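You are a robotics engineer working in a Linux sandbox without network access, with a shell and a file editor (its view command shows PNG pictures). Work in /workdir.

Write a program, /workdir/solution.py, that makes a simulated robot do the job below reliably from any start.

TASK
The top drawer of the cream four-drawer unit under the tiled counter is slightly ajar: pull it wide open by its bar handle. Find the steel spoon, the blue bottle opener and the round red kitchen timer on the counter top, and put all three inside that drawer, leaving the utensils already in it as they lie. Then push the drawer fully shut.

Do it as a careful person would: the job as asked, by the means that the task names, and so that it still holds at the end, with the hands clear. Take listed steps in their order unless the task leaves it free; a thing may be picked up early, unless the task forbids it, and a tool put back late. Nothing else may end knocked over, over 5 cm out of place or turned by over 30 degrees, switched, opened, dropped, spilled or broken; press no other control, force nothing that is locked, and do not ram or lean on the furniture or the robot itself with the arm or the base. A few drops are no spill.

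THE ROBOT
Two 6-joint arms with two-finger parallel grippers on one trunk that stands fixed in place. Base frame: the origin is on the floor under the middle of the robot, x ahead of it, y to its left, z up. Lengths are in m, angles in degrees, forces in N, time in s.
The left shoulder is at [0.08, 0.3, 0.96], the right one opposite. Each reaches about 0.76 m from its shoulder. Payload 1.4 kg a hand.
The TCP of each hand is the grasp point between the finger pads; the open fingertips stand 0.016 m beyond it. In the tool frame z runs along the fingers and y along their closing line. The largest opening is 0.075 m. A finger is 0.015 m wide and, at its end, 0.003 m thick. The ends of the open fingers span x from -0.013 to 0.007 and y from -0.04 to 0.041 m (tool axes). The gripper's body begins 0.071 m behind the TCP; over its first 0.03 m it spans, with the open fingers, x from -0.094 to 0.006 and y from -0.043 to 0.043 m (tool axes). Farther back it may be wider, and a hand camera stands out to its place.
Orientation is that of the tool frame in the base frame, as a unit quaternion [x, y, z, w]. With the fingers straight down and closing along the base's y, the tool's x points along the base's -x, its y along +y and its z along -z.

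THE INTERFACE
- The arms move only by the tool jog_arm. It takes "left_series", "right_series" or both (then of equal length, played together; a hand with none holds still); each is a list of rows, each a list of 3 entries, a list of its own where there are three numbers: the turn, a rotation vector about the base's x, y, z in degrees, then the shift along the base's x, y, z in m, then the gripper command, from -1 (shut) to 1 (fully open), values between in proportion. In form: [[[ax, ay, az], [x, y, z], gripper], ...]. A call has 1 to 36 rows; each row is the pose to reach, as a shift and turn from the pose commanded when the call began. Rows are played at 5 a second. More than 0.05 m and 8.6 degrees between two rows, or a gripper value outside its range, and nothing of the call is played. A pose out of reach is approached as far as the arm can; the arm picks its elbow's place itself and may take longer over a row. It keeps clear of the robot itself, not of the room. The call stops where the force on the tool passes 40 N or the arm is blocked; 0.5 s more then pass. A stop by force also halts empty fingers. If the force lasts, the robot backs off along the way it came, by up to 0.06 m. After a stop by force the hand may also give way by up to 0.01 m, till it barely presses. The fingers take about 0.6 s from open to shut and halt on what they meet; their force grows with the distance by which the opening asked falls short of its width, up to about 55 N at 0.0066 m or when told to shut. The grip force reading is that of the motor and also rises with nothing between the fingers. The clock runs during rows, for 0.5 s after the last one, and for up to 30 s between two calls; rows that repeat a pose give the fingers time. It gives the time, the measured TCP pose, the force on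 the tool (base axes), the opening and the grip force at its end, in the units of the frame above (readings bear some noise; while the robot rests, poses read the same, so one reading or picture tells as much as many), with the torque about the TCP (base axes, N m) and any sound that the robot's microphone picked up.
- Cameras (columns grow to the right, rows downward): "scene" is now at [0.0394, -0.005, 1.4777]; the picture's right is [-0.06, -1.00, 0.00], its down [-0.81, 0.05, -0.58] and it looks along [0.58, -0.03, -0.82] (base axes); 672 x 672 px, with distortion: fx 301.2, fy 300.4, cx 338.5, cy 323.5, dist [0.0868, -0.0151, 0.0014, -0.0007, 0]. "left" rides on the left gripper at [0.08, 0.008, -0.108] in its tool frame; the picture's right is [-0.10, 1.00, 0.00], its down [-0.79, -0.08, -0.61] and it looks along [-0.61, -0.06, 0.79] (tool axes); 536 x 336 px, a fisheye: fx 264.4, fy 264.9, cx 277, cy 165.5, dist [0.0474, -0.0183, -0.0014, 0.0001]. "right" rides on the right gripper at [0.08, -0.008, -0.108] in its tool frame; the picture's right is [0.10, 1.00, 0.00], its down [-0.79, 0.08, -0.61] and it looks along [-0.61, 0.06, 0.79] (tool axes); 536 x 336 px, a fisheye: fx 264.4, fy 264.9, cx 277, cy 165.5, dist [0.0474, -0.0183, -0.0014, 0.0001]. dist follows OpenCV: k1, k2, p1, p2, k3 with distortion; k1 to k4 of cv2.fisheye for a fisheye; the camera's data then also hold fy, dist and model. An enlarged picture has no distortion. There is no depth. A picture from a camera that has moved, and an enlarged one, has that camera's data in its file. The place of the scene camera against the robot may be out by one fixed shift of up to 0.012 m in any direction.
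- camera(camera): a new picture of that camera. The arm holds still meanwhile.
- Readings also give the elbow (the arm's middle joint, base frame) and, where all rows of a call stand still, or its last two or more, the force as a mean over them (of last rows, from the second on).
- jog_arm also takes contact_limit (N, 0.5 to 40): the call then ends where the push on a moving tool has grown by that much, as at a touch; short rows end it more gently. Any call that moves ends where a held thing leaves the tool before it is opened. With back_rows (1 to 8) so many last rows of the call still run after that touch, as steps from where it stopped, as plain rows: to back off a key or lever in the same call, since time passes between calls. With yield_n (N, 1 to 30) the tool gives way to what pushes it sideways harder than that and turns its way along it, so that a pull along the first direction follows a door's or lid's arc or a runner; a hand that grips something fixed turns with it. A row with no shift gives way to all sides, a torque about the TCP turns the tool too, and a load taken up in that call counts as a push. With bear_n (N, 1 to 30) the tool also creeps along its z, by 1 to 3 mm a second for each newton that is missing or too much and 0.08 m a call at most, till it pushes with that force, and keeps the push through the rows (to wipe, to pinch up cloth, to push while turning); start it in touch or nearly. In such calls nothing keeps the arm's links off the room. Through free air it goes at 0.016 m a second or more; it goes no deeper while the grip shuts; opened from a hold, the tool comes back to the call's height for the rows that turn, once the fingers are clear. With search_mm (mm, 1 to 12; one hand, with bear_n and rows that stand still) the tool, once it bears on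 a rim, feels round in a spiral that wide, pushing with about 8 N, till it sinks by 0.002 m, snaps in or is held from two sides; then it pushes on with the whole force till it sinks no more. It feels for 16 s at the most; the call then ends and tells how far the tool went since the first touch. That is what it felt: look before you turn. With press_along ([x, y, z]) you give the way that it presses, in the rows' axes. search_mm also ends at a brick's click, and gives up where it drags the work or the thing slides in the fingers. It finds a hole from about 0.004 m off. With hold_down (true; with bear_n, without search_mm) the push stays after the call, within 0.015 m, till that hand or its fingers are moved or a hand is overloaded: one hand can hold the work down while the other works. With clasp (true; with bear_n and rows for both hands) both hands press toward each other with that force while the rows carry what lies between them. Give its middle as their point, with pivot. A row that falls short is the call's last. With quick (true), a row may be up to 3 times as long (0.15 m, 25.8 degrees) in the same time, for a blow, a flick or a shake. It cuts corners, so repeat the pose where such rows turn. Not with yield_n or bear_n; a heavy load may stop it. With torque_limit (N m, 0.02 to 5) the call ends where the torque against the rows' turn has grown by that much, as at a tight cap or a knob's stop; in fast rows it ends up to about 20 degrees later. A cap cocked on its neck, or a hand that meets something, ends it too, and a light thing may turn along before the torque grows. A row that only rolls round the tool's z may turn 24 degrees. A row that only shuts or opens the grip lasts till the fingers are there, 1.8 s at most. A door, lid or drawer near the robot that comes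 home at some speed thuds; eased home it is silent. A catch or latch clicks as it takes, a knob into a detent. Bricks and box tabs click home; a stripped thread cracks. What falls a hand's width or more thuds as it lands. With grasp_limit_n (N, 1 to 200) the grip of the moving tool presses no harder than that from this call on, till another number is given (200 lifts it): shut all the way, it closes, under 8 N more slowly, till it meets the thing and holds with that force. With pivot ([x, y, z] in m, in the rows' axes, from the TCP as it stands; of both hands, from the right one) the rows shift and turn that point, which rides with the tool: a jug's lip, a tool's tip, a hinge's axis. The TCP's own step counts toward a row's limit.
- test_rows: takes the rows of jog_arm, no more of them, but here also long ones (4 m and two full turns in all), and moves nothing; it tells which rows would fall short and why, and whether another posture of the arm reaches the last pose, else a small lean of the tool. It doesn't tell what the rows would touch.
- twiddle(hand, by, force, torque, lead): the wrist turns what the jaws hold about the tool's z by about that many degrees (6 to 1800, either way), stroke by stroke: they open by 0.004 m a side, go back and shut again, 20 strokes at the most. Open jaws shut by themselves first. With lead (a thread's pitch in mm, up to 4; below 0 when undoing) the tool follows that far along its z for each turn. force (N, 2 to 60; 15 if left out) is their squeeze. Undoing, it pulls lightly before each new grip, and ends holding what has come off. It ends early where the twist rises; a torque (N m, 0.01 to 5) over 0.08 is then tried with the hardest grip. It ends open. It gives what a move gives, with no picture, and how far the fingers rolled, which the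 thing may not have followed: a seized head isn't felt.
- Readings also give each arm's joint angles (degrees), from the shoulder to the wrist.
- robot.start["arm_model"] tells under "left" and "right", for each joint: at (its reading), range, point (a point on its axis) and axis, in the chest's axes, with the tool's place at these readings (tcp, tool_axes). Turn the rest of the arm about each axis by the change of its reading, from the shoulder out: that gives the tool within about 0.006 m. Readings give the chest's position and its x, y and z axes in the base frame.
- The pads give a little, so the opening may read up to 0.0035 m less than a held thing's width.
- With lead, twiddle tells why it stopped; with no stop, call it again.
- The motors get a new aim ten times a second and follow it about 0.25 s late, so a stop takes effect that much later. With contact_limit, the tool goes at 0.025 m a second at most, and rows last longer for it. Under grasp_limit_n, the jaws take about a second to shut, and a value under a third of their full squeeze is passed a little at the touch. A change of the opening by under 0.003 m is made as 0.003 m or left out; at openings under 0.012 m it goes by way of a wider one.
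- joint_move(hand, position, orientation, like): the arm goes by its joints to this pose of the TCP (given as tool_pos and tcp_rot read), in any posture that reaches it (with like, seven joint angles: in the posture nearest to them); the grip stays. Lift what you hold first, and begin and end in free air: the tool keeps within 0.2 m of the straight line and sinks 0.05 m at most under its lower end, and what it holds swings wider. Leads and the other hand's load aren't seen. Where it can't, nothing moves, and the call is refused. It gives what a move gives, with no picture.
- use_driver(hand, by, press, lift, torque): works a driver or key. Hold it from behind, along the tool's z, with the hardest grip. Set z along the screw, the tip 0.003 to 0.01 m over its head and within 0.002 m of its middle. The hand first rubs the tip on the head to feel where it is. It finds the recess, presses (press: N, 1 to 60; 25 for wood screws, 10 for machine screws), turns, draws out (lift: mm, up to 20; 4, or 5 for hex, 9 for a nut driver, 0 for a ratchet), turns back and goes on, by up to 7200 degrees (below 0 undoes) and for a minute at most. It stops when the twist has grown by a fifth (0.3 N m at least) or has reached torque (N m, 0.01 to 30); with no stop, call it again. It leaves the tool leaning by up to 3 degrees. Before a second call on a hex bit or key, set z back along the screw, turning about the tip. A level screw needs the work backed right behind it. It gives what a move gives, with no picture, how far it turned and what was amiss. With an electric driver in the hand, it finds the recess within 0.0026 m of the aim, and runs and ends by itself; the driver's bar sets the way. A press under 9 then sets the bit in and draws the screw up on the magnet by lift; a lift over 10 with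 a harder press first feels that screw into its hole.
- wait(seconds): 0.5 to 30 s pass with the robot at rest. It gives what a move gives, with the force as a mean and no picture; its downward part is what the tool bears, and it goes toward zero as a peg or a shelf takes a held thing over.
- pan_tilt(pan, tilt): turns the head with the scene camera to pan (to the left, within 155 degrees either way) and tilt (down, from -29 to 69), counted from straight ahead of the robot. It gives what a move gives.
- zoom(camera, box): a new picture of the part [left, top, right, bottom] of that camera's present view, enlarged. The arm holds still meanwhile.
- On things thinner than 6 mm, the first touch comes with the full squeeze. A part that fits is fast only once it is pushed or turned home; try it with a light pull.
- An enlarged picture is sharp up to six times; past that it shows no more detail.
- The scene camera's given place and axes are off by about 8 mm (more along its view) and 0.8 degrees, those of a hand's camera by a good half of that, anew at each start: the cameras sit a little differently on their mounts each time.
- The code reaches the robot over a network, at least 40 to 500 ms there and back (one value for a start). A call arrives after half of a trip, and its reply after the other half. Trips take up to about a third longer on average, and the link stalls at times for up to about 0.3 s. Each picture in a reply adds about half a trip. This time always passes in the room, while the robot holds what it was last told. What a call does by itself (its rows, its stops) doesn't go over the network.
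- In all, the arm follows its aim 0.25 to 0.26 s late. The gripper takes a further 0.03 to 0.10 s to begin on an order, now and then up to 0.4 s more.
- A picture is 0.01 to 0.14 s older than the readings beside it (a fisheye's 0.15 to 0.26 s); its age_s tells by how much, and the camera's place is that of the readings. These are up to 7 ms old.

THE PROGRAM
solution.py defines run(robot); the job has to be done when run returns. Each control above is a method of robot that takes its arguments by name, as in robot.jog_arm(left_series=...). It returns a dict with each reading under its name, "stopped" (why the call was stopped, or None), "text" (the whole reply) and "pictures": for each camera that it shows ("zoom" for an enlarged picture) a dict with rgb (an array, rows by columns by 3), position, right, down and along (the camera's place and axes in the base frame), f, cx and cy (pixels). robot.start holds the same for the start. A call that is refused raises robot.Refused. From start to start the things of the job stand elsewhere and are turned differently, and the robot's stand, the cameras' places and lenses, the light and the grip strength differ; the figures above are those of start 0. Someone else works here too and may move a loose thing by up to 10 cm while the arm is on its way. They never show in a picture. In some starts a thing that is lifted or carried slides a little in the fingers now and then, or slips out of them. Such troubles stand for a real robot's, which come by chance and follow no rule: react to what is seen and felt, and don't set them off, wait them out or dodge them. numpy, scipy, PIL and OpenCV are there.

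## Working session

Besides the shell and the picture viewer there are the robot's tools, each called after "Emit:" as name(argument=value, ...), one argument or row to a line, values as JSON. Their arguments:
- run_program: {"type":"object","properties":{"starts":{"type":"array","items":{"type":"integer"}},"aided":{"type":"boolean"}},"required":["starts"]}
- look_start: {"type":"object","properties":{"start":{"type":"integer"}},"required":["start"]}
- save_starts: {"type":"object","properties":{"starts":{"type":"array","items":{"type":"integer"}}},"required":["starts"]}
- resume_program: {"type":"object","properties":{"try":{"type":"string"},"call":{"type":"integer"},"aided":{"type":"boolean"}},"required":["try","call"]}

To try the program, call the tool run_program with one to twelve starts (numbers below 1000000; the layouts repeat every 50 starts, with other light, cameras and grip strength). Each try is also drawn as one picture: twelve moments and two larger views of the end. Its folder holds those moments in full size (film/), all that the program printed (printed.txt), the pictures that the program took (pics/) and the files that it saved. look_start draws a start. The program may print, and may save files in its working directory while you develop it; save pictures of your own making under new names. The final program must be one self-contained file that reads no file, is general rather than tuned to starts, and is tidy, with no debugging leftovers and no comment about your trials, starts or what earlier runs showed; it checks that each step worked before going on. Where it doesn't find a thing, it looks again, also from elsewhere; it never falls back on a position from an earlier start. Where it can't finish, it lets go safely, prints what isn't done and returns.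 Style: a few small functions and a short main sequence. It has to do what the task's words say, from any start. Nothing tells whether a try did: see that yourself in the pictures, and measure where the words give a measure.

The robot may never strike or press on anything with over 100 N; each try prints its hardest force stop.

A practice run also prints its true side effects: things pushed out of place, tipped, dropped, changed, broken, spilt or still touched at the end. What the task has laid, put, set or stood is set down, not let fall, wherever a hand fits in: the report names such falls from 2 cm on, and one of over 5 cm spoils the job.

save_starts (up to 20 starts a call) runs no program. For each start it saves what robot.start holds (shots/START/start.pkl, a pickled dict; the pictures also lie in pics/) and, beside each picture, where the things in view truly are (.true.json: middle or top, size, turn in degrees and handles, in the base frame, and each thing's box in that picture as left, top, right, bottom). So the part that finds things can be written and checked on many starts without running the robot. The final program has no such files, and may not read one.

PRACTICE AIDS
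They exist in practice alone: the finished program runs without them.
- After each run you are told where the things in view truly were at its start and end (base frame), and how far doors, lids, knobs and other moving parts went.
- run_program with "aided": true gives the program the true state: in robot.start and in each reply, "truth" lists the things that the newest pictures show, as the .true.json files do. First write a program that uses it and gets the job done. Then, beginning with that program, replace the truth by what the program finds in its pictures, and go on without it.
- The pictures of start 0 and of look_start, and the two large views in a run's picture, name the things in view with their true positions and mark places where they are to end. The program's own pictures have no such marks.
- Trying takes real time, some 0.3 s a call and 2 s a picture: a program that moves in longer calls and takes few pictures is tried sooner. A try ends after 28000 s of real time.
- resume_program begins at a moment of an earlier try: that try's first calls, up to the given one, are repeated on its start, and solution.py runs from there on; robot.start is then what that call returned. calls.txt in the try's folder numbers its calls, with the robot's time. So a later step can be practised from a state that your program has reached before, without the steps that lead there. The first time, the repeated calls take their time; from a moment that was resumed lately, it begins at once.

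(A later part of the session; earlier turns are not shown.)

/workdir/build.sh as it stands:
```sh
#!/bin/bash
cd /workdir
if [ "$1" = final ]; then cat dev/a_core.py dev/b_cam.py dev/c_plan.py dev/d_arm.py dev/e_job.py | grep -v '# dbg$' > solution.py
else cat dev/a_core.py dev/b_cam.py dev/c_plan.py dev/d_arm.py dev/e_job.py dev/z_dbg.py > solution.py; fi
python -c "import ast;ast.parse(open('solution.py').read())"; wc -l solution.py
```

```bash
cd /workdir && cat dev/e_job.py dev/z_dbg.py dev/ed.py dev/s.py
```

```text
# ---------------------------------------------------------------- looking

class Eye:
    """The scene camera, and what it has shown of the kitchen."""
    GAZES = (-8, 52), (-28, 48), (8, 58)

    def __init__(self, robot):
        self.robot, self.gaze, self.view, self.kitchen = robot, None, None, None

    def gazes(self):
        """Turn the head to one direction after the other, for as long as the caller goes on looking."""
        for gaze in self.GAZES:
            if gaze != self.gaze:
                self.robot.pan_tilt(pan=gaze[0], tilt=gaze[1])
                self.gaze, self.view = gaze, self.robot.camera(camera="scene")["pictures"]["scene"]
            yield

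    def picture(self, level, us, vs):
        return enlarge(self.robot, self.view, self.kitchen.point(*grid(us, vs, [level, COUNTER])))

    def find_kitchen(self):
        for _ in self.gazes():
            self.kitchen = find_counter(self.view)
            if self.sees_drawer([AJAR]):
                return self.kitchen
        raise Trouble("the drawer was not found")

    def sees_drawer(self, outs):
        """Seek the drawer's front near these extensions, and note where it is."""
        kitchen = self.kitchen
        bar = find_bar(self.picture(FLOOR, [-TRAVEL, 0.02], [-0.3, 0.3]), kitchen, DRAWER, outs, 0.05)
        if bar is not None:
            kitchen.origin, kitchen.out = kitchen.point(0, bar[1], 0), BAR_SHUT - bar[0]
        return bar is not None

    def sees_bar(self):
        """Seek the bar of the drawer whose front is under the counter, and note how far it is out."""
        bar = find_bar(self.picture(COUNTER, [-0.14, 0.06], [-0.2, 0.2]), self.kitchen, HANDLE, [self.kitchen.out], 0.016)
        if bar is not None:
            self.kitchen.out = BAR_SHUT - bar[0]
        return bar is not None

    def find_drawer(self):
        """See how far the drawer is out: first about where it is thought to be, then all along its way."""
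        out = self.kitchen.out
        if not (any(self.sees_bar() if out < 2 * AJAR else self.sees_drawer([out]) for _ in self.gazes())
                or any(self.sees_drawer(np.arange(AJAR, TRAVEL, 0.07)) for _ in self.gazes())):
            raise Trouble("the drawer was not found again")

    def look_in_drawer(self, kinds):
        """Note where things of these kinds lie in the open drawer. Returns the picture."""
        kitchen = self.kitchen
        pic, depth = self.picture(FLOOR, [kitchen.bar_u, 0], [-0.3, 0.3]), -kitchen.bar_u - FRONT
        for kind in kinds:
            if kind in kitchen.things:
                kitchen.enter(find_thing(pic, kitchen, kitchen.things[kind], (0.02, 0.02), turn=12))
            else:
                guess = Thing(kind, kitchen.point(-depth / 2, 0, FLOOR), 0)
                kitchen.enter(find_thing(pic, kitchen, guess, (depth / 2, SIDE)))
        return pic

    def map_drawer(self):
        self.kitchen.free = map_floor(self.look_in_drawer([CUP]), self.kitchen)

    def look_on_counter(self, kinds):
        """Note afresh where things of these kinds lie on the counter."""
        kitchen = self.kitchen
        kitchen.things = {kind: thing for kind, thing in kitchen.things.items() if kind not in kinds}
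        for _ in self.gazes():
            for vs in ((-0.66, -0.04), (-0.3, 0.28)):
                pic = self.picture(COUNTER, [-0.02, 0.36], vs)
                for kind in kitchen.missing(kinds):
                    guess = Thing(kind, kitchen.point(0.17, np.mean(vs), COUNTER), 0)
                    kitchen.enter(find_thing(pic, kitchen, guess, (0.17, np.ptp(vs) / 2)))
                if not kitchen.missing(kinds):
                    return


def look_by_hand(arm, kitchen, kinds):
    """Search the counter for missing things from above, with the hand's camera."""
    for v in np.arange(-0.55, 0.1, 0.15):
        middle = kitchen.point(0.15, v, COUNTER)
        q = plan_view(kitchen, arm, middle, 0.3)
        if q is not None and kitchen.missing(kinds):
            arm.travel(kitchen, q)
            pic = arm.look()
            for kind in kitchen.missing(kinds):
                kitchen.enter(find_thing(pic, kitchen, Thing(kind, middle, 0), (0.14, 0.12)))
    arm.rest(kitchen)


def calibrate(arm, kitchen):
    """Learn where the hand truly is, from where its camera shows the things that the scene camera has found."""
    views, sightings = [], []
    for thing in kitchen.things.values():
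        for tilt in np.radians([40, 15, -10] if thing.kind is CUP else [35]):
            q = plan_view(kitchen, arm, thing.middle, tilt)
            if q is not None:
                arm.travel(kitchen, q)
                views.append((thing, arm.snap(), arm.q))
    arm.rest(kitchen)
    for thing, pic, q in views:
        pic, (p, R, _) = arm.posed(pic, q), arm.forward(q)
        fit, shift = locate(pic, thing.parts(), thing.middle, 0.06, thing.kind.colour)
        note('sight', thing.kind, fit, shift)  # dbg
        if fit > 0.2:
            eye = pic["position"]
            sightings.append((q, (eye - p) @ R, unit(thing.middle + shift - eye) @ R, thing.middle))
    if sightings:
        arm.learn(*map(np.array, zip(*sightings)))


# ---------------------------------------------------------------- the drawer

def take_bar(arm, kitchen, p, R):
    """Grip the drawer's bar, which is expected at tool pose p, R."""
    across, along = R[:, 1], R[:, 2]
    bar = kitchen.point(kitchen.bar_u, 0, BAR)
    arm.opening = 0.05
    arm.reach(kitchen, p - 0.055 * along, R)
    for deeper in (0.004, 0.018, 0.032):
        fit, shift = locate(arm.look(), placed(HANDLE, bar, turned(kitchen.yaw)), bar, 0.035, pale)
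        aim = p + (fit > 0.04) * (shift @ across) * across
        arm.settle(aim - 0.04 * along, R)
        arm.line(aim + deeper * along, R, step=0.008)
        arm.grip(0)
        note('bar grip', fit, shift @ R, arm.width, (arm.p - p) @ R)  # dbg
        if 0.006 < arm.width < 0.018:
            return
        arm.grip(0.05)
        arm.line(p - 0.055 * along, R)
    raise Trouble("the drawer's bar could not be gripped")


def slide_drawer(eye, arm, slide, out):
    """Take the bar, move the drawer towards this extension, let go and see where it has got to."""
    kitchen = eye.kitchen
    p, R = slide(kitchen.out)
    take_bar(arm, kitchen, p[0], R[0])
    offset = arm.p - p[0]
    p, R = slide(np.linspace(kitchen.out, out, int(abs(out - kitchen.out) / 0.013) + 2)[1:])
    if not arm.play(arm.solve(p + offset, R)[0]):
        arm.settle(p[-1] + offset, R[-1], within=0.006)
    kitchen.out = out - (arm.p - p[-1] - offset) @ kitchen.u
    note('slid', out, kitchen.out, arm.width, arm.force)  # dbg
    arm.grip(0.035)
    arm.line(arm.p - 0.045 * arm.R[:, 2])
    arm.rest(kitchen)
    eye.find_drawer()


def open_drawer(eye, arm, slide, widest):
    for _ in range(3):
        slide_drawer(eye, arm, slide, widest)
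        if eye.kitchen.out > widest - 0.035:
            return
    raise Trouble("the drawer did not come wide open")


def press_home(kitchen, arms):
    """Push the drawer's front with shut fingertips, gently, until it gives no more."""
    arm, p, R = plan_push(kitchen, arms)
    arm.opening = 0
    arm.reach(kitchen, p - (kitchen.out + 0.035) * kitchen.u, R)
    for limit in (18, 24, 24, 24, 24):
        before = arm.p
        stopped = arm.line(p + 0.04 * kitchen.u, R, step=0.005, contact_limit=limit)
        note('push', arm.hand, bool(stopped), (arm.p - p) @ kitchen.u, arm.force @ kitchen.u)  # dbg
        if not stopped or (arm.p - before) @ kitchen.u < 0.002:
            break
    arm.line(arm.p - 0.07 * kitchen.u, R)
    kitchen.out = 0.02
    arm.rest(kitchen)


def shut_drawer(eye, left, right, slide):
    kitchen = eye.kitchen
    kitchen.free, kitchen.things = None, {}
    for _ in range(6):
        if kitchen.out > 2 * AJAR:
            slide_drawer(eye, left, slide, AJAR)
        else:
            press_home(kitchen, (left, right))
            eye.find_drawer()
            if kitchen.out < 0.014:
                return
    raise Trouble("the drawer did not go fully shut")


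# ---------------------------------------------------------------- the things

def holds(arm, kind):
    return arm.opening == 0 and 0.4 * kind.width < arm.width < kind.width + 0.02


def aim(arm, kitchen, thing, p, R, trust):
    """Come up to the grip at tool pose p, R, looking at the thing. Returns the place for it as the hand sees it."""
    kind, way, shift = thing.kind, R[:, 2], np.zeros(3)
    depths, scale_weight = (np.arange(-0.018, 0.02, 0.006), 4) if kind is TIMER else ([0], 0)
    arm.travel(kitchen, arm.solve(p - hover_gaps(kind)[0] * way, R)[0])
    for gap, reach in zip(hover_gaps(kind), (0.04, 0.015)):
        arm.settle(p + shift - gap * way, R)
        pic = arm.look()
        fit, change = locate(pic, placed(thing.parts(), shift, np.eye(3)), thing.middle + shift, reach, kind.colour, depths)
        ray = unit(thing.middle + shift + change - pic["position"])
        change -= ray * ((shift + change) * LEVEL_WEIGHTS @ ray) / (ray * LEVEL_WEIGHTS @ ray + scale_weight)
        note('hover', kind, fit, change @ R, pic, placed(thing.parts(), shift + change, np.eye(3)))  # dbg
        shift += change
        if fit < 0.6 * kind.fit * trust or np.linalg.norm(shift) > 0.028 / trust:
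            raise Trouble(f"the {kind.name} is no longer where it was seen")
    return p + shift


def pick(arm, kitchen, move, trust):
    """Grip a thing and lift it a little."""
    kind, R = move.thing.kind, move.grasp.R
    arm.opening = kind.opening
    p = aim(arm, kitchen, move.thing, move.thing.at + move.grasp.offset, R, trust)
    if kind is TIMER:
        while arm.solve(p, R)[1] < -0.002:
            p -= 0.002 * unit((p - arm.mount) * [1, 1, 0])
        note('fetch2', np.linalg.norm((p - arm.mount)[:2]))  # dbg
        arm.check(arm.line(p, R, step=0.006, contact_limit=20))
        arm.settle(p, R)
    else:
        scoop = 0.012 * R[2, 1] * R[:, 1] * [1, 1, 0]  # a leaning hand lands short and slides its lower finger up to it
        arm.check(arm.line(p - scoop + 0.012 * UP, R, step=0.01))
        arm.touch_down(p[2] - 0.02)
        arm.line(np.r_[(p + scoop)[:2], arm.p[2]], step=0.004)
        arm.grip(kind.width + 0.01)
        arm.touch_down(p[2] - 0.03)
    arm.grip(0)
    note('grip', kind, arm.width, (arm.p - p) @ R, arm.p[2] - p[2])  # dbg
    if holds(arm, kind):
        arm.line(arm.p + 0.025 * UP - 0.015 * R[:, 2], step=0.012)
    if not holds(arm, kind):
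        raise Trouble(f"the grip missed the {kind.name}")


def carry(arm, kitchen, move):
    """Bring the held thing to a place over its goal."""
    thing, grasp = move.thing, move.grasp
    held = thing.balls() - [*(thing.at + grasp.offset), 0]
    balls = np.r_[hand_balls(thing.kind.width), np.c_[held[:, :3] @ grasp.R, held[:, 3]]]
    for step in (0.025, 0.012):
        way = plan_route(kitchen, arm, arm.q, arm.solve(move.p + 0.07 * UP, move.R)[0], balls, thing.kind)
        stopped = arm.follow(way, step)
        if not holds(arm, thing.kind):
            raise Trouble(f"the {thing.kind.name} has slipped out")
        if not stopped:
            break
    arm.check(stopped)
    arm.settle(move.p + 0.06 * UP, move.R)


def true_grasp(arm, move):
    """The grasp as the hand's camera shows it: the timer may have slid in the fingers."""
    thing, grasp = move.thing, move.grasp
    pic, turn = arm.look(), arm.R @ grasp.R.T
    origin = arm.p - turn @ (thing.at + grasp.offset)
    parts = placed(thing.parts(), origin, turn)
    fit, shift = locate(pic, parts, origin + turn @ thing.middle, 0.025, red, np.arange(-0.015, 0.036, 0.005))
    note('hover', thing.kind, fit, shift @ arm.R, pic, placed(parts, shift, np.eye(3)))  # dbg
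    return replace(grasp, offset=grasp.offset - (fit > 0.1) * shift @ turn)


def lower(arm, move):
    """Let the held thing down until it rests. Returns whether it has got down to its goal."""
    arm.settle(move.p + 0.025 * UP, move.R)
    arm.touch_down(move.p[2] - 0.03)
    note('put', move.thing.kind, arm.width, arm.p - move.p, move.goal)  # dbg
    return arm.p[2] - move.p[2] < 0.016


def put(arm, kitchen, move):
    """Set the held thing down on its goal or, where it does not get down there, on another."""
    blocked = []

    def choose(grasp):
        """The best goal for this grasp near the present one, off the blocked ones; failing that, on the counter."""
        for level in (move.goal.at[2], COUNTER):
            moves = [other for other in plan_goals(kitchen, arm, move.thing, grasp, level)
                     if all(np.linalg.norm(other.goal.at - at) > 0.025 for at in blocked)]
            if moves:
                return max(moves, key=lambda other: other.score - 0.1 * np.linalg.norm(other.p - move.p))
        return move

    for attempts_left in (2, 1, 0):
        carry(arm, kitchen, move)
        if move.thing.kind is TIMER:
            move = choose(true_grasp(arm, move))
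            carry(arm, kitchen, move)
        if lower(arm, move) or not attempts_left:
            break
        blocked.append(move.goal.at)
        arm.line(arm.p + 0.05 * UP, step=0.012)
        move = choose(move.grasp)
    kitchen.enter(move.goal)


def let_go(arm, kitchen):
    """Open the fingers a little, with anything in them set down first, and take the arm out of the view."""
    if arm.opening == 0 and arm.width > 0.003:
        arm.touch_down(FLOOR - 0.01)
    across = arm.R[:, 1]
    arm.grip(max(arm.width + 0.014, arm.opening))
    arm.line(arm.p + 0.025 * unit(UP - across[2] * across), step=0.012)
    arm.line(arm.p + 0.06 * UP)
    arm.rest(kitchen)


def stow_next(arm, kitchen, things, trust):
    """Put one of these things into the drawer or, where none can be as it lies, bring one nearer."""
    move = plan_move(kitchen, arm, things)
    thing = move.thing if move else min(things, key=lambda thing: np.linalg.norm(thing.at - arm.mount))
    move = move or next(iter(list_moves(kitchen, arm, thing, COUNTER)), None)
    note('state', arm, kitchen, move)  # dbg
    if not move:
        raise Trouble(f"the {thing.kind.name} lies out of reach")
    try:
        pick(arm, kitchen, move, trust[thing.kind])
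        put(arm, kitchen, move)
    except Trouble as trouble:
        print(f"Trying again, as {trouble}.")
        trust[thing.kind] *= 0.75
    let_go(arm, kitchen)
    return thing.kind


def stow_things(eye, arm, waiting):
    """Put the things into the drawer one by one, and strike each off the waiting list."""
    kitchen, handled, trust = eye.kitchen, set(), dict.fromkeys(WANTED, 1.0)
    for _ in range(14):
        eye.look_on_counter(waiting)
        eye.look_in_drawer([CUP] + [kind for kind in handled if not kitchen.on_counter(kind)])
        if kitchen.missing(waiting):
            look_by_hand(arm, kitchen, waiting)
        things = [kitchen.things[kind] for kind in waiting if kitchen.on_counter(kind)]
        if things:
            handled.add(stow_next(arm, kitchen, things, trust))
            note('check', eye, handled)  # dbg
        waiting[:] = [kind for kind in waiting if kind not in kitchen.things or kitchen.on_counter(kind)]
        if not waiting or not things:
            break
    if waiting:
        raise Trouble("not every thing could be found, reached and kept hold of")


def run(robot):
    eye, left, right = Eye(robot), Arm(robot, "left"), Arm(robot, "right")
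    waiting = list(WANTED)
    try:
        left.fold()
        right.fold()
        kitchen = eye.find_kitchen()
        eye.look_on_counter(WANTED)
        widest, slide = plan_opening(kitchen, left)
        open_drawer(eye, left, slide, widest)
        eye.map_drawer()
        calibrate(right, kitchen)
        stow_things(eye, right, waiting)
        shut_drawer(eye, left, right, slide)
    except (Trouble, robot.Refused) as trouble:
        print(f"Not done: {trouble}.")

import pickle,time
LOG=[]; LAST=[None]; CUR={}
class Spy:
    def __init__(s,robot): s._r=robot; s.start=robot.start; s.Refused=robot.Refused
    def __getattr__(s,n):
        f=getattr(s._r,n)
        def g(**kw):
            r=f(**kw); CUR['n']=CUR.get('n',0)+1
            if r.get('stopped'): say('STOP',n,r['stopped'])
            if r.get('truth'): LAST[0]=r['truth']
            if n in('zoom','camera'):
                for c,p in r['pictures'].items(): LOG.append(dict(tag=c,pic=p,truth=LAST[0],n=CUR['n']))
            return r
        return g
OUT=[]
def fmt(a):
    if isinstance(a,Kind): return a.name[:5]
    if isinstance(a,np.ndarray): return str((a*(1e3 if np.abs(a).max()<1.0 else 1)).round().astype(int).tolist()).replace(' ','')
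    if isinstance(a,(float,np.floating)): return f'{a:.3f}'
    if isinstance(a,Thing): return f'({fmt(a.at)} y{np.degrees(a.yaw)%360:.0f})'
    return str(a)[:90]
def say(*a): OUT.append(f"{CUR.get('n',0)} "+' '.join(fmt(x) for x in a))
def seen(kind,fit,thing,pic):
    LOG[-1].setdefault('draw',[]).append((pic,thing.parts(),fit)); say('seen',kind,fit,thing)
def note(tag,*a):
    if tag=='hover': LOG[-1].setdefault('draw',[]).append((a[3],a[4],a[1])); LOG[-1]['kind']=a[0].name; a=a[:3]
    if tag=='packing': a=[f"{m.thing.kind.name[:5]} t{np.degrees(m.grasp.tilt):.0f} l{np.degrees(m.grasp.lean):.0f} c{m.grasp.clear*1e3:.0f} {fmt(m.goal)}" for m in a[0]]
    if tag=='state':
        arm,k,m=a; CUR['kind']=m and m.thing.kind
        pickle.dump(dict(mount=arm.mount,offsets=arm.offsets,lens=(arm.lens_fit,arm.lens_error),k=(k.origin,k.yaw,k.out,k.free),things=[(t.kind.name,t.at,t.yaw) for t in k.things.values()]),open(f"state{CUR['n']}.pkl",'wb'))
        if not m or m.goal.at[2]<RIM: return
        tag,a='fetch',(m.thing.kind,np.degrees([m.grasp.tilt,m.grasp.lean]),m.grasp.offset,m.grasp.clear,m.goal)
    if tag=='route' and not a[1] and a[2]>0.02: return
    if tag=='check':
        eye,kind=a[0],CUR['kind']; k=eye.kitchen; g=k.things.get(kind)
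        if g is None or g.at[2]>RIM: return
        t=find_thing(eye.picture(FLOOR,[k.bar_u,0],[-0.3,0.3]),k,g,(0.03,0.03),18)
        a=(kind,(k.local(g.at)-[k.bar_u,0,0])[:2],t and (k.local(t.at)-k.local(g.at))[:2],t and round((np.degrees(t.yaw-g.yaw)+180)%360-180))
    say(tag,*a)
_run=run
def run(robot):
    try: _run(Spy(robot))
    finally:
        pickle.dump(LOG,open('log.pkl','wb')); open('notes.txt','w').write('\n'.join(OUT)+'\n')
def sub(f,a,b):
    s=open(f).read(); assert s.count(a)==1,(f,a,s.count(a)); open(f,'w').write(s.replace(a,b))
def redef(f,name,new):
    import re
    s=open(f).read(); m=re.search(r'^def '+name+r'\(.*?(?=^\S|\Z)',s,re.S|re.M) if False else None
    L=s.split('\n'); i=[n for n,l in enumerate(L) if l.startswith('def '+name+'(')]; assert len(i)==1,name; i=i[0]
    j=i+1
    while j<len(L) and (not L[j] or L[j][0]==' '): j+=1
    while not L[j-1]: j-=1
    L[i:j]=new.strip('\n').split('\n'); open(f,'w').write('\n'.join(L))
A,B,C,D,E=('dev/a_core.py','dev/b_cam.py','dev/c_plan.py','dev/d_arm.py','dev/e_job.py')
import sys,glob,re
for f in sorted(glob.glob(f'runs/{sys.argv[1]}*/notes.txt')):
    out=[]; low=[]
    for l in open(f):
        w=l.split()
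        if len(w)<2: continue
        n,t=w[0],w[1]
        if t=='learn': out.append('L'+w[2]+' d4='+w[6]+w[-1])
        elif t=='bar' and w[2]=='grip': out.append(f'B{w[3][:4]} w{w[5][3:]}')
        elif t=='hover': out.append(f'{w[2][:2]}{w[3][1:4]}{w[4]}')
        elif t=='grip': out.append(f'G w{w[3][3:]} z{float(w[5])*1e3:.0f}')
        elif t=='put': out.append(f'P{w[4]}')
        elif t=='check': out.append('C'+' '.join(w[3:])+'\n    ')
        elif t=='push': out.append(f'U{w[2][0]}{float(w[4])*1e3:.0f}')
        elif t=='STOP' and 'as much as was asked' not in l: out.append(f'**#{n} '+l.split('):')[-1].strip()[:30]+'**')
        elif t=='route' and float(w[4])<0.006: out.append(f'!r#{n}{w[2][0]}{w[3][0]}{float(w[4])*1e3:.0f}')
        elif t in('drag','drag0','drag1','fetch'): out.append(' '.join(w[1:]))
        elif t=='bar': last=w[3]
    print(f.split('/')[1],' '.join(out),last)
```

```bash
cd /workdir && ./build.sh && cat runs/031_start110/notes.txt | grep -v seen | tail -40
```

```text
1291 solution.py
2 fetch timer [72,0] [-8,-1,60] 0.001 ([550,-240,900] y325)
6 hand right 0.260 [-5,-4,-2]
6 hover timer 0.270 [5,1,15]
10 hand right 0.274 [-5,-4,-3]
10 hover timer 0.252 [-3,0,6]
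10 fetch2 0.736
16 grip timer 0.000 [-7,0,0] 0.007
21 fetch timer [72,0] [-32,-6,60] 0.001 ([550,-240,900] y335)
26 hand right 0.262 [-5,-4,0]
26 hover timer 0.281 [5,1,15]
31 hand right 0.267 [-5,-4,-3]
31 hover timer 0.282 [-3,-1,6]
31 fetch2 0.737
37 grip timer 0.000 [-2,1,-3] 0.003
```

Emit:
run_program(
  starts=[68,69,70,71,72,73,74,75,76,77],
)

```text
start 68: the program ran to its end; ended at 270 s after 167 calls; force stops 0; side effects: none; picture: runs/032_start68/film.png
truly, at the start (base frame, m): top drawer middle [0.825, -0.132, 0.772], slid to 0.05 (shut 0.0, open 0.475); bottle opener middle [0.601, -0.33, 0.912], turned 146.0 degrees; steel spoon middle [0.482, -0.38, 0.908], turned -45.0 degrees; kitchen timer middle [0.569, -0.186, 0.917], turned 41.0 degrees; dial middle [0.569, -0.186, 0.948], turned to 0.0 degrees (shut 0.0, open 355.0); hand towel middle [0.485, 0.553, 1.116], its own corners [[0.37, 0.642, 0.989], [0.574, 0.446, 0.992], [0.591, 0.468, 0.995], [0.394, 0.661, 0.999]], 7% lying open; left cupboard door middle [0.345, -0.403, 0.506], turned to 0.0 degrees (shut 0.0, open 108.0); measuring cup middle [0.738, -0.271, 0.78], turned -45.0 degrees
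truly, at the end (base frame, m): top drawer middle [0.86, -0.167, 0.772], slid to 0.0 (shut 0.0, open 0.475); hand towel middle [0.485, 0.553, 1.116], its own corners [[0.37, 0.642, 0.989], [0.574, 0.446, 0.992], [0.591, 0.468, 0.995], [0.394, 0.661, 0.999]], 7% lying open; blender lid middle [0.463, -0.675, 0.922], turned -135.0 degrees
truly, parts that move: top drawer slides from 0 (shut) to 475 (open) mm: 50 at the start, 0 to 446.1 on the way, 0 at the end; dial turns from 0 (shut) to 355 (open) degrees: 0 at the start, 0 to 0.3 on the way, 0.2 at the end; left cupboard door turns from 0 (shut) to 108 (open) degrees: 0 at the start, 0 to 0 on the way, 0 at the end; second drawer slides from 0 (shut) to 475 (open) mm: 0 at the start, 0 to 0 on the way, 0 at the end; kitchen scale tare button slides from 0 (shut) to 2 (open) mm: -0 at the start, -0 to -0 on the way, -0 at the end; third drawer slides from 0 (shut) to 475 (open) mm: 0 at the start, 0 to 0 on the way, 0 at the end

start 69: the program ran to its end; ended at 302 s after 162 calls; force stops 0; side effects: none; picture: runs/032_start69/film.png
truly, at the start (base frame, m): top drawer middle [0.896, -0.132, 0.772], slid to 0.05 (shut 0.0, open 0.475); bottle opener middle [0.565, -0.286, 0.912], turned -47.0 degrees; steel spoon middle [0.505, -0.465, 0.908], turned 55.0 degrees; kitchen timer middle [0.658, -0.165, 0.917], turned 118.0 degrees; hand towel middle [0.556, 0.553, 1.116], its own corners [[0.441, 0.642, 0.989], [0.645, 0.446, 0.992], [0.662, 0.468, 0.995], [0.465, 0.661, 0.999]], 7% lying open; dial middle [0.658, -0.165, 0.948], turned to 0.0 degrees (shut 0.0, open 355.0); left cupboard door middle [0.416, -0.403, 0.506], turned to 0.0 degrees (shut 0.0, open 108.0); blender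 lid middle [0.534, -0.675, 0.922], turned -135.0 degrees
truly, at the end (base frame, m): top drawer middle [0.931, -0.167, 0.772], slid to 0.0 (shut 0.0, open 0.475); hand towel middle [0.556, 0.553, 1.116], its own corners [[0.441, 0.642, 0.989], [0.645, 0.446, 0.992], [0.662, 0.468, 0.995], [0.465, 0.661, 0.999]], 7% lying open
truly, parts that move: top drawer slides from 0 (shut) to 475 (open) mm: 50 at the start, 0 to 448.9 on the way, 0 at the end; dial turns from 0 (shut) to 355 (open) degrees: 0 at the start, 0 to 0.4 on the way, 0.3 at the end; left cupboard door turns from 0 (shut) to 108 (open) degrees: 0 at the start, 0 to 0 on the way, 0 at the end; second drawer slides from 0 (shut) to 475 (open) mm: 0 at the start, 0 to 0 on the way, 0 at the end; kitchen scale tare button slides from 0 (shut) to 2 (open) mm: -0 at the start, -0 to -0 on the way, -0 at the end; third drawer slides from 0 (shut) to 475 (open) mm: 0 at the start, 0 to 0 on the way, 0 at the end

start 70: the program ran to its end; ended at 75 s after 49 calls; force stops 3, the hardest at 62 N; side effects: none; picture: runs/032_start70/film.png
truly, at the start (base frame, m): top drawer middle [0.719, -0.238, 0.772], slid to 0.05 (shut 0.0, open 0.475); steel spoon middle [0.298, -0.501, 0.908], turned -105.0 degrees; kitchen timer middle [0.582, -0.401, 0.917], turned -30.0 degrees; hand towel middle [0.379, 0.447, 1.116], its own corners [[0.264, 0.536, 0.989], [0.469, 0.34, 0.992], [0.485, 0.362, 0.995], [0.288, 0.555, 0.999]], 7% lying open; dial middle [0.582, -0.401, 0.948], turned to 0.0 degrees (shut 0.0, open 355.0); measuring cup middle [0.631, -0.377, 0.78], turned -45.0 degrees; piece of avocado middle [0.62, -0.532, 0.915], turned -115.0 degrees; piece of avocado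 middle [0.592, -0.569, 0.917], turned 165.0 degrees
truly, at the end (base frame, m): top drawer middle [0.518, -0.037, 0.772], slid to 0.335 (shut 0.0, open 0.475); bottle opener middle [0.492, -0.328, 0.912], turned 10.0 degrees; top drawer inside top [0.564, -0.083, 0.754], turned -135.0 degrees; steel spoon middle [0.298, -0.501, 0.908], turned -105.0 degrees; kitchen timer middle [0.582, -0.401, 0.917], turned -30.0 degrees; hand towel middle [0.379, 0.447, 1.116], its own corners [[0.264, 0.536, 0.988], [0.462, 0.331, 0.993], [0.485, 0.362, 0.995], [0.288, 0.555, 0.999]], 7% lying open; blender lid middle [0.357, -0.781, 0.922], turned -135.0 degrees; dial middle [0.582, -0.401, 0.948], turned to 0.0 degrees (shut 0.0, open 355.0)
truly, parts that move: top drawer slides from 0 (shut) to 475 (open) mm: 50 at the start, 50 to 335.1 on the way, 335 at the end; dial turns from 0 (shut) to 355 (open) degrees: 0 at the start, 0 to 0 on the way, 0 at the end; second drawer slides from 0 (shut) to 475 (open) mm: 0 at the start, 0 to 0 on the way, 0 at the end; kitchen scale tare button slides from 0 (shut) to 2 (open) mm: -0 at the start, -0 to -0 on the way, -0 at the end; third drawer slides from 0 (shut) to 475 (open) mm: 0 at the start, 0 to 0 on the way, 0 at the end
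Not done: the drawer did not come wide open.

start 71: the program ran to its end; ended at 343 s after 168 calls; force stops 0; side effects: none; picture: runs/032_start71/film.png
truly, at the start (base frame, m): top drawer middle [0.79, -0.167, 0.772], slid to 0.05 (shut 0.0, open 0.475); bottle opener middle [0.468, -0.284, 0.912], turned -48.0 degrees; steel spoon middle [0.414, -0.438, 0.908], turned 14.0 degrees; kitchen timer middle [0.651, -0.303, 0.917], turned 66.0 degrees; hand towel middle [0.45, 0.518, 1.116], its own corners [[0.335, 0.607, 0.989], [0.539, 0.411, 0.992], [0.556, 0.433, 0.995], [0.359, 0.625, 0.999]], 7% lying open; dial middle [0.651, -0.303, 0.948], turned to 0.0 degrees (shut 0.0, open 355.0); measuring cup middle [0.702, -0.306, 0.78], turned -45.0 degrees; left cupboard door middle [0.31, -0.438, 0.506], turned to 0.0 degrees (shut 0.0, open 108.0); piece of avocado middle [0.662, -0.499, 0.917], turned 165.0 degrees; piece of avocado middle [0.691, -0.461, 0.915], turned -115.0 degrees
truly, at the end (base frame, m): top drawer middle [0.825, -0.203, 0.772], slid to 0.0 (shut 0.0, open 0.475); hand towel middle [0.45, 0.518, 1.116], its own corners [[0.335, 0.607, 0.989], [0.539, 0.411, 0.992], [0.556, 0.433, 0.995], [0.359, 0.625, 0.999]], 7% lying open; blender lid middle [0.428, -0.711, 0.922], turned -135.0 degrees
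truly, parts that move: top drawer slides from 0 (shut) to 475 (open) mm: 50 at the start, 0 to 435.4 on the way, 0 at the end; dial turns from 0 (shut) to 355 (open) degrees: 0 at the start, 0 to 0.3 on the way, 0.3 at the end; left cupboard door turns from 0 (shut) to 108 (open) degrees: 0 at the start, 0 to 0 on the way, 0 at the end; second drawer slides from 0 (shut) to 475 (open) mm: 0 at the start, 0 to 0 on the way, 0 at the end; kitchen scale tare button slides from 0 (shut) to 2 (open) mm: -0 at the start, -0 to -0 on the way, -0 at the end; third drawer slides from 0 (shut) to 475 (open) mm: 0 at the start, 0 to 0 on the way, 0 at the end

start 72: the program ran to its end; ended at 312 s after 165 calls; force stops 1, the hardest at 46 N; side effects: none; picture: runs/032_start72/film.png
truly, at the start (base frame, m): top drawer middle [0.86, -0.167, 0.772], slid to 0.05 (shut 0.0, open 0.475); bottle opener middle [0.678, -0.302, 0.912], turned -122.0 degrees; steel spoon middle [0.532, -0.356, 0.908], turned -38.0 degrees; kitchen timer middle [0.547, -0.256, 0.917], turned 67.0 degrees; dial middle [0.547, -0.256, 0.948], turned to 0.0 degrees (shut 0.0, open 355.0); hand towel middle [0.52, 0.518, 1.116], its own corners [[0.406, 0.607, 0.989], [0.609, 0.411, 0.992], [0.626, 0.433, 0.995], [0.43, 0.625, 0.999]], 7% lying open; left cupboard door middle [0.38, -0.438, 0.506], turned to 0.0 degrees (shut 0.0, open 108.0)
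truly, at the end (base frame, m): top drawer middle [0.896, -0.203, 0.772], slid to 0.0 (shut 0.0, open 0.475); hand towel middle [0.52, 0.518, 1.116], its own corners [[0.406, 0.607, 0.989], [0.609, 0.411, 0.992], [0.626, 0.433, 0.995], [0.43, 0.625, 0.999]], 7% lying open
truly, parts that move: top drawer slides from 0 (shut) to 475 (open) mm: 50 at the start, -0 to 446.4 on the way, 0 at the end; dial turns from 0 (shut) to 355 (open) degrees: 0 at the start, 0 to 0 on the way, 0 at the end; left cupboard door turns from 0 (shut) to 108 (open) degrees: 0 at the start, 0 to 0 on the way, 0 at the end; second drawer slides from 0 (shut) to 475 (open) mm: 0 at the start, 0 to 0 on the way, 0 at the end; kitchen scale tare button slides from 0 (shut) to 2 (open) mm: -0 at the start, -0 to -0 on the way, -0 at the end; third drawer slides from 0 (shut) to 475 (open) mm: 0 at the start, 0 to 0 on the way, 0 at the end

start 73: the program ran to its end; ended at 309 s after 182 calls; force stops 0; side effects: none; picture: runs/032_start73/film.png
truly, at the start (base frame, m): top drawer middle [0.86, -0.097, 0.772], slid to 0.05 (shut 0.0, open 0.475); bottle opener middle [0.528, -0.232, 0.912], turned -52.0 degrees; steel spoon middle [0.455, -0.413, 0.908], turned 19.0 degrees; kitchen timer middle [0.679, -0.17, 0.917], turned -135.0 degrees; hand towel middle [0.52, 0.588, 1.116], its own corners [[0.406, 0.678, 0.989], [0.609, 0.481, 0.992], [0.626, 0.504, 0.995], [0.43, 0.696, 0.999]], 7% lying open; dial middle [0.679, -0.17, 0.948], turned to 0.0 degrees (shut 0.0, open 355.0); left cupboard door middle [0.38, -0.367, 0.506], turned to 0.0 degrees (shut 0.0, open 108.0); blender lid middle [0.499, -0.64, 0.922], turned -135.0 degrees
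truly, at the end (base frame, m): top drawer middle [0.896, -0.132, 0.772], slid to 0.0 (shut 0.0, open 0.475); hand towel middle [0.52, 0.588, 1.116], its own corners [[0.406, 0.678, 0.989], [0.609, 0.481, 0.992], [0.626, 0.504, 0.995], [0.43, 0.696, 0.999]], 7% lying open; blender lid middle [0.499, -0.64, 0.922], turned -135.0 degrees
truly, parts that move: top drawer slides from 0 (shut) to 475 (open) mm: 50 at the start, 0 to 451 on the way, 0 at the end; dial turns from 0 (shut) to 355 (open) degrees: 0 at the start, 0 to 0 on the way, 0 at the end; left cupboard door turns from 0 (shut) to 108 (open) degrees: 0 at the start, 0 to 0 on the way, 0 at the end; second drawer slides from 0 (shut) to 475 (open) mm: 0 at the start, 0 to 0 on the way, 0 at the end; kitchen scale tare button slides from 0 (shut) to 2 (open) mm: -0 at the start, -0 to -0 on the way, -0 at the end; third drawer slides from 0 (shut) to 475 (open) mm: 0 at the start, 0 to 0 on the way, 0 at the end
Trying again, as the bottle opener is no longer where it was seen.

start 74: the program ran to its end; ended at 292 s after 177 calls; force stops 0; side effects: none; picture: runs/032_start74/film.png
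truly, at the start (base frame, m): top drawer middle [0.896, -0.132, 0.772], slid to 0.05 (shut 0.0, open 0.475); bottle opener middle [0.6, -0.276, 0.912], turned -59.0 degrees; steel spoon middle [0.497, -0.484, 0.908], turned 85.0 degrees; kitchen timer middle [0.634, -0.188, 0.917], turned 52.0 degrees; dial middle [0.634, -0.188, 0.948], turned to 0.0 degrees (shut 0.0, open 355.0); hand towel middle [0.556, 0.553, 1.116], its own corners [[0.441, 0.642, 0.989], [0.645, 0.446, 0.992], [0.662, 0.468, 0.995], [0.465, 0.661, 0.999]], 7% lying open; left cupboard door middle [0.416, -0.403, 0.506], turned to 0.0 degrees (shut 0.0, open 108.0); blender lid middle [0.534, -0.675, 0.922], turned -135.0 degrees
truly, at the end (base frame, m): top drawer middle [0.931, -0.167, 0.772], slid to 0.0 (shut 0.0, open 0.475); hand towel middle [0.556, 0.553, 1.116], its own corners [[0.441, 0.642, 0.989], [0.645, 0.446, 0.992], [0.662, 0.468, 0.995], [0.465, 0.661, 0.999]], 7% lying open
truly, parts that move: top drawer slides from 0 (shut) to 475 (open) mm: 50 at the start, 0 to 446.6 on the way, 0 at the end; dial turns from 0 (shut) to 355 (open) degrees: 0 at the start, 0 to 1.6 on the way, 0.7 at the end; left cupboard door turns from 0 (shut) to 108 (open) degrees: 0 at the start, 0 to 0 on the way, 0 at the end; second drawer slides from 0 (shut) to 475 (open) mm: 0 at the start, 0 to 0 on the way, 0 at the end; kitchen scale tare button slides from 0 (shut) to 2 (open) mm: -0 at the start, -0 to -0 on the way, -0 at the end; third drawer slides from 0 (shut) to 475 (open) mm: 0 at the start, 0 to 0 on the way, 0 at the end
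Trying again, as the timer is no longer where it was seen.

start 75: the program ran to its end; ended at 300 s after 173 calls; force stops 0; side effects: none; picture: runs/032_start75/film.png
truly, at the start (base frame, m): top drawer middle [0.896, -0.132, 0.772], slid to 0.05 (shut 0.0, open 0.475); bottle opener middle [0.651, -0.297, 0.912], turned -135.0 degrees; steel spoon middle [0.523, -0.44, 0.908], turned -36.0 degrees; kitchen timer middle [0.612, -0.238, 0.917], turned -51.0 degrees; dial middle [0.612, -0.238, 0.948], turned to 0.0 degrees (shut 0.0, open 355.0); hand towel middle [0.556, 0.553, 1.116], its own corners [[0.441, 0.642, 0.989], [0.645, 0.446, 0.992], [0.662, 0.468, 0.995], [0.465, 0.661, 0.999]], 7% lying open; left cupboard door middle [0.416, -0.403, 0.506], turned to 0.0 degrees (shut 0.0, open 108.0); blender lid middle [0.534, -0.675, 0.922], turned -135.0 degrees
truly, at the end (base frame, m): top drawer middle [0.931, -0.167, 0.772], slid to 0.0 (shut 0.0, open 0.475); hand towel middle [0.556, 0.553, 1.116], its own corners [[0.441, 0.642, 0.989], [0.645, 0.446, 0.992], [0.662, 0.468, 0.995], [0.465, 0.661, 0.999]], 7% lying open
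truly, parts that move: top drawer slides from 0 (shut) to 475 (open) mm: 50 at the start, 0 to 454.5 on the way, 0 at the end; dial turns from 0 (shut) to 355 (open) degrees: 0 at the start, 0 to 0.1 on the way, 0.1 at the end; left cupboard door turns from 0 (shut) to 108 (open) degrees: 0 at the start, 0 to 0 on the way, 0 at the end; second drawer slides from 0 (shut) to 475 (open) mm: 0 at the start, 0 to 0 on the way, 0 at the end; kitchen scale tare button slides from 0 (shut) to 2 (open) mm: -0 at the start, -0 to -0 on the way, -0 at the end; third drawer slides from 0 (shut) to 475 (open) mm: 0 at the start, 0 to 0 on the way, 0 at the end

start 76: the program ran to its end; ended at 349 s after 205 calls; force stops 0; side effects: none; picture: runs/032_start76/film.png
truly, at the start (base frame, m): top drawer middle [0.896, -0.061, 0.772], slid to 0.05 (shut 0.0, open 0.475); bottle opener middle [0.595, -0.222, 0.912], turned -46.0 degrees; steel spoon middle [0.481, -0.402, 0.908], turned -127.0 degrees; kitchen timer middle [0.665, -0.118, 0.917], turned 135.0 degrees; dial middle [0.665, -0.118, 0.948], turned to 0.0 degrees (shut 0.0, open 355.0); left cupboard door middle [0.416, -0.332, 0.506], turned to 0.0 degrees (shut 0.0, open 108.0); hand towel middle [0.556, 0.624, 1.116], its own corners [[0.441, 0.713, 0.989], [0.645, 0.517, 0.992], [0.662, 0.539, 0.995], [0.465, 0.731, 0.999]], 7% lying open; blender lid middle [0.534, -0.605, 0.922], turned -135.0 degrees
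truly, at the end (base frame, m): top drawer middle [0.931, -0.097, 0.772], slid to 0.0 (shut 0.0, open 0.475); blender lid middle [0.534, -0.605, 0.922], turned -135.0 degrees
truly, parts that move: top drawer slides from 0 (shut) to 475 (open) mm: 50 at the start, 0 to 471.7 on the way, 0 at the end; dial turns from 0 (shut) to 355 (open) degrees: 0 at the start, 0 to 1 on the way, 1 at the end; left cupboard door turns from 0 (shut) to 108 (open) degrees: 0 at the start, 0 to 0 on the way, 0 at the end; second drawer slides from 0 (shut) to 475 (open) mm: 0 at the start, 0 to 0 on the way, 0 at the end; kitchen scale tare button slides from 0 (shut) to 2 (open) mm: -0 at the start, -0 to -0 on the way, -0 at the end; third drawer slides from 0 (shut) to 475 (open) mm: 0 at the start, 0 to 0 on the way, 0 at the end

start 77: the program ran to its end; ended at 263 s after 166 calls; force stops 0; side effects: none; picture: runs/032_start77/film.png
truly, at the start (base frame, m): top drawer middle [0.79, -0.167, 0.772], slid to 0.05 (shut 0.0, open 0.475); bottle opener middle [0.471, -0.289, 0.912], turned 135.0 degrees; steel spoon middle [0.407, -0.521, 0.908], turned 132.0 degrees; kitchen timer middle [0.544, -0.185, 0.917], turned 149.0 degrees; dial middle [0.544, -0.185, 0.948], turned to 0.0 degrees (shut 0.0, open 355.0); hand towel middle [0.45, 0.518, 1.116], its own corners [[0.335, 0.607, 0.989], [0.539, 0.411, 0.992], [0.556, 0.433, 0.995], [0.359, 0.625, 0.999]], 7% lying open; left cupboard door middle [0.31, -0.438, 0.506], turned to 0.0 degrees (shut 0.0, open 108.0); piece of avocado middle [0.662, -0.499, 0.917], turned 165.0 degrees; piece of avocado middle [0.691, -0.461, 0.915], turned -115.0 degrees
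truly, at the end (base frame, m): top drawer middle [0.825, -0.203, 0.772], slid to 0.0 (shut 0.0, open 0.475); hand towel middle [0.45, 0.518, 1.116], its own corners [[0.335, 0.607, 0.989], [0.539, 0.411, 0.992], [0.556, 0.433, 0.995], [0.359, 0.625, 0.999]], 7% lying open; blender lid middle [0.428, -0.711, 0.922], turned -135.0 degrees
truly, parts that move: top drawer slides from 0 (shut) to 475 (open) mm: 50 at the start, 0 to 435.5 on the way, 0 at the end; dial turns from 0 (shut) to 355 (open) degrees: 0 at the start, 0 to 0 on the way, 0 at the end; left cupboard door turns from 0 (shut) to 108 (open) degrees: 0 at the start, 0 to 0 on the way, 0 at the end; second drawer slides from 0 (shut) to 475 (open) mm: 0 at the start, 0 to 0 on the way, 0 at the end; kitchen scale tare button slides from 0 (shut) to 2 (open) mm: -0 at the start, -0 to -0 on the way, -0 at the end; third drawer slides from 0 (shut) to 475 (open) mm: 0 at the start, 0 to 0 on the way, 0 at the end
```

```bash
cd /workdir && python dev/s.py 032 && cat runs/032_start70/notes.txt && cat runs/032_start70/calls.txt | cut -c1-220 | tail -50
```

```text
032_start68 B0.23 w11 L6 d4=0.2,[1,1,2,3,2,1] sp.52[5,3,-1] sp.52[0,0,0] G w09 z-2 P[2,3,3] C[164,-139] [5,24] -3
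     bo.26[-2,3,1] bo.25[0,-1,0] G w18 z-4 !r#94rb1 P[-1,0,9] C[116,-107] [4,10] 0
     ti.51[2,1,0] ti.48[0,0,0] G w61 z-2 ti.38[-8,2,7] P[5,3,2] C[348,-211] [3,1] -45
     B0.22 w11 Ul-17 Ul-18 [8,-3,789]
032_start69 B0.29 w12 L5 d4=0.3,[1,2,3,2,1] sp.58[-5,-5,2] sp.60[3,1,-1] G w07 z-3 P[4,3,-2] C[332,-211] [3,3] -3
     bo.38[2,0,-1] bo.36[0,-1,0] G w18 z-3 P[2,2,13] C[156,-179] [-4,13] -3
     ti.57[4,-2,0] ti.52[-2,3,3] G w61 z1 !r#122rt3 ti.44[-8,1,6] P[1,1,13] C[156,-67] [2,2] -45
     B0.20 w12 Ur-15 Ur-15 [7,5,789]
032_start70 B0.20 w12 **#17 the force on the tool passed i** B0.22 w12 **#32 the force on the tool passed i** B0.24 w12 **#45 the force on the tool passed i** [-331,1,789]
032_start71 B0.25 w11 L6 d4=3.3,[1,2,2,1,2,2] sp.59[-8,-2,1] sp.56[-1,1,0] G w07 z-1 P[4,7,0] C[164,-51] [8,1] -12
     bo.35[-2,2,0] bo.37[0,0,0] G w18 z-2 P[1,3,0] C[156,-203] [-3,3] 2
     ti.58[2,0,0] ti.54[0,0,0] G w62 z2 ti.43[-9,-2,12] P[2,2,2] C[148,-115] [8,4] -134
     B0.19 w10 Ul-16 Ul-16 [11,2,789]
032_start72 B0.16 w12 L6 d4=0.6,[2,2,3,4,3,3] sp.61[8,1,-1] sp.50[0,0,0] G w09 z-2 P[2,2,1] C[108,-131] [-3,19] -2
     bo.18[2,-10,2] bo.14[0,0,0] G w17 z-4 !r#95rb1 P[3,3,3] C[172,-91] [-5,2] 6
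     ti.54[2,-9,0] ti.50[0,-1,0] G w61 z-2 ti.45[-7,0,7] P[6,7,-6] C[148,-203] [-6,4] -45
     B0.20 w12 Ul-0 **#162 the force on the tool passed i** Ul-2 [16,-1,789]
032_start73 B0.24 w11 L5 d4=2.9,[1,1,2,3,1] sp.59[-7,-6,2] sp.64[2,2,0] G w08 z-4 P[2,2,-2] C[348,-203] [1,-4] 0
     bo.33[-2,4,0] bo.00[-3,-5,1] bo.40[-2,3,0] bo.35[-1,0,0] G w19 z-5 !r#108rb-0 P[4,6,5] C[148,-179] [-5,7] -3
     ti.58[-4,-2,10] ti.48[-1,0,0] G w61 z-0 ti.37[-14,2,14] P[3,5,-2] C[148,-67] [5,-15] -56
     B0.25 w12 Ul7 Ul7 [19,-1,789]
032_start74 B0.07 w12 L5 d4=2.7,[1,0,1,1,1] sp.45[-2,3,1] sp.37[-1,0,0] G w07 z-3 P[2,-1,-3] C[340,-203] [-3,-1] 0
     bo.44[1,4,1] bo.49[1,0,0] G w19 z-5 P[4,5,-1] C[156,-195] [-2,7] -3
     ti.15[25,-6,3] ti.20[9,-1,-16] ti.51[4,-3,0] ti.51[0,-1,-1] G w61 z-5 ti.38[-16,1,6] P[0,3,3] C[148,-67] [4,-9] -45
     B0.24 w11 Ur-15 Ur-15 [16,3,789]
032_start75 B0.13 w11 L6 d4=-1.1,[2,2,1,3,3,2] sp.66[5,1,-2] sp.47[1,-1,0] G w09 z-3 !r#67rs4 P[0,0,8] C[348,-211] [9,-4] 0
     bo.17[-3,-1,2] bo.10[3,-1,-2] G w16 z-0 !r#97rb-3 P[3,4,1] C[124,-75] [-2,5] -4
     ti.61[1,-4,0] ti.57[-2,1,3] G w61 z-1 ti.51[-8,0,6] P[5,5,-3] C[148,-195] [-2,-3] -45
     B0.15 w11 Ur-7 Ur-7 [16,-1,789]
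032_start76 B0.20 w11 L4 d4=-0.4,[1,1,3,34] sp.59[-3,-8,2] sp.51[0,0,0] G w07 z-6 !r#53rs4 P[1,2,14] C[172,-187] [-6,-9] -9
     bo.19[4,8,-2] bo.15[3,1,-1] G w21 z-1 !r#85rb2 P[7,4,-4] C[404,-163] [4,16] 2
     ti.55[1,-3,7] ti.46[0,1,0] G w61 z-6 !r#115rt-3 ti.24[-21,0,9] P[-1,0,59] ti.22[-2,5,4] P[5,1,-3] ti.60[-5,-8,3] ti.64[1,-1,-1] G w61 z-8 ti.41[-15,0,1] P[6,4,15] C[348,-211] [-2,-8] -45
     B0.18 w12 Ul2 Ul2 [10,5,789]
032_start77 B0.24 w10 L6 d4=-0.8,[1,0,1,1,1,1] sp.60[-3,0,0] sp.56[1,0,0] G w08 z-1 P[2,3,0] C[116,-139] [-3,3] 2
     bo.35[-2,-3,0] bo.36[-1,-1,0] G w19 z-1 P[1,0,1] C[164,-99] [0,3] 0
     ti.58[5,1,-3] ti.58[1,0,1] G w61 z-2 ti.45[-8,0,6] P[6,2,-4] C[348,-203] [2,7] -43
     B0.26 w09 Ul-32 Ul-32 [10,12,789]
7 bar 0.405 [-50,20,789]
8 seen spoon 0.702 ([289,-498,900] y256)
8 seen bottl 0.404 ([478,-321,900] y9)
8 seen timer 0.517 ([566,-390,900] y0)
12 hand left 0.098 [8,0,-16]
16 bar grip 0.202 [1,-19,-1] 0.012 [-2,-19,4]
17 STOP jog_arm stopped in row 26 (left hand): the force on the tool passed its limit at 62 N (the reading
17 slid 0.390 0.345 0.012 [-1,-1,0]
21 bar 0.520 [-330,4,789]
25 hand left 0.158 [-6,-5,7]
31 bar grip 0.227 [-2,-11,-2] 0.012 [2,-13,3]
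32 STOP jog_arm stopped in row 4 (left hand): the force on the tool passed its limit at 62 N (the readings
32 slid 0.390 0.339 0.012 [-1,-2,1]
36 bar 0.516 [-331,-1,789]
40 hand left 0.166 [-5,-5,7]
44 bar grip 0.240 [-2,-11,-2] 0.012 [-2,-14,4]
45 STOP jog_arm stopped in row 4 (left hand): the force on the tool passed its limit at 62 N (the readings
45 slid 0.390 0.340 0.012 [-2,-1,0]
49 bar 0.524 [-331,1,789]
1 1.3 s jog_arm
2 3.2 s jog_arm
3 4.5 s jog_arm
4 8.4 s jog_arm
5 9.8 s pan_tilt
6 10.1 s camera
7 12.9 s zoom
8 13.2 s zoom
9 20.5 s jog_arm
10 21.3 s jog_arm
11 22.2 s jog_arm
12 22.4 s camera
13 23.6 s jog_arm
14 24.5 s jog_arm
15 26.4 s jog_arm
16 27.7 s jog_arm
17 33.5 s jog_arm
18 34.6 s jog_arm
19 35.7 s jog_arm
20 39.5 s jog_arm
21 39.7 s zoom
22 42.5 s jog_arm
23 43.3 s jog_arm
24 44.2 s jog_arm
25 44.4 s camera
26 45.6 s jog_arm
27 46.5 s jog_arm
28 47.4 s jog_arm
29 48.2 s jog_arm
30 50.1 s jog_arm
31 51.5 s jog_arm
32 52.9 s jog_arm
33 54.0 s jog_arm
34 55.1 s jog_arm
35 57.7 s jog_arm
36 57.9 s zoom
37 60.7 s jog_arm
38 61.5 s jog_arm
39 62.4 s jog_arm
40 62.5 s camera
41 63.8 s jog_arm
42 64.6 s jog_arm
43 66.5 s jog_arm
44 67.7 s jog_arm
45 69.1 s jog_arm
46 70.2 s jog_arm
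47 71.2 s jog_arm
48 75.0 s jog_arm
49 75.2 s zoom
```

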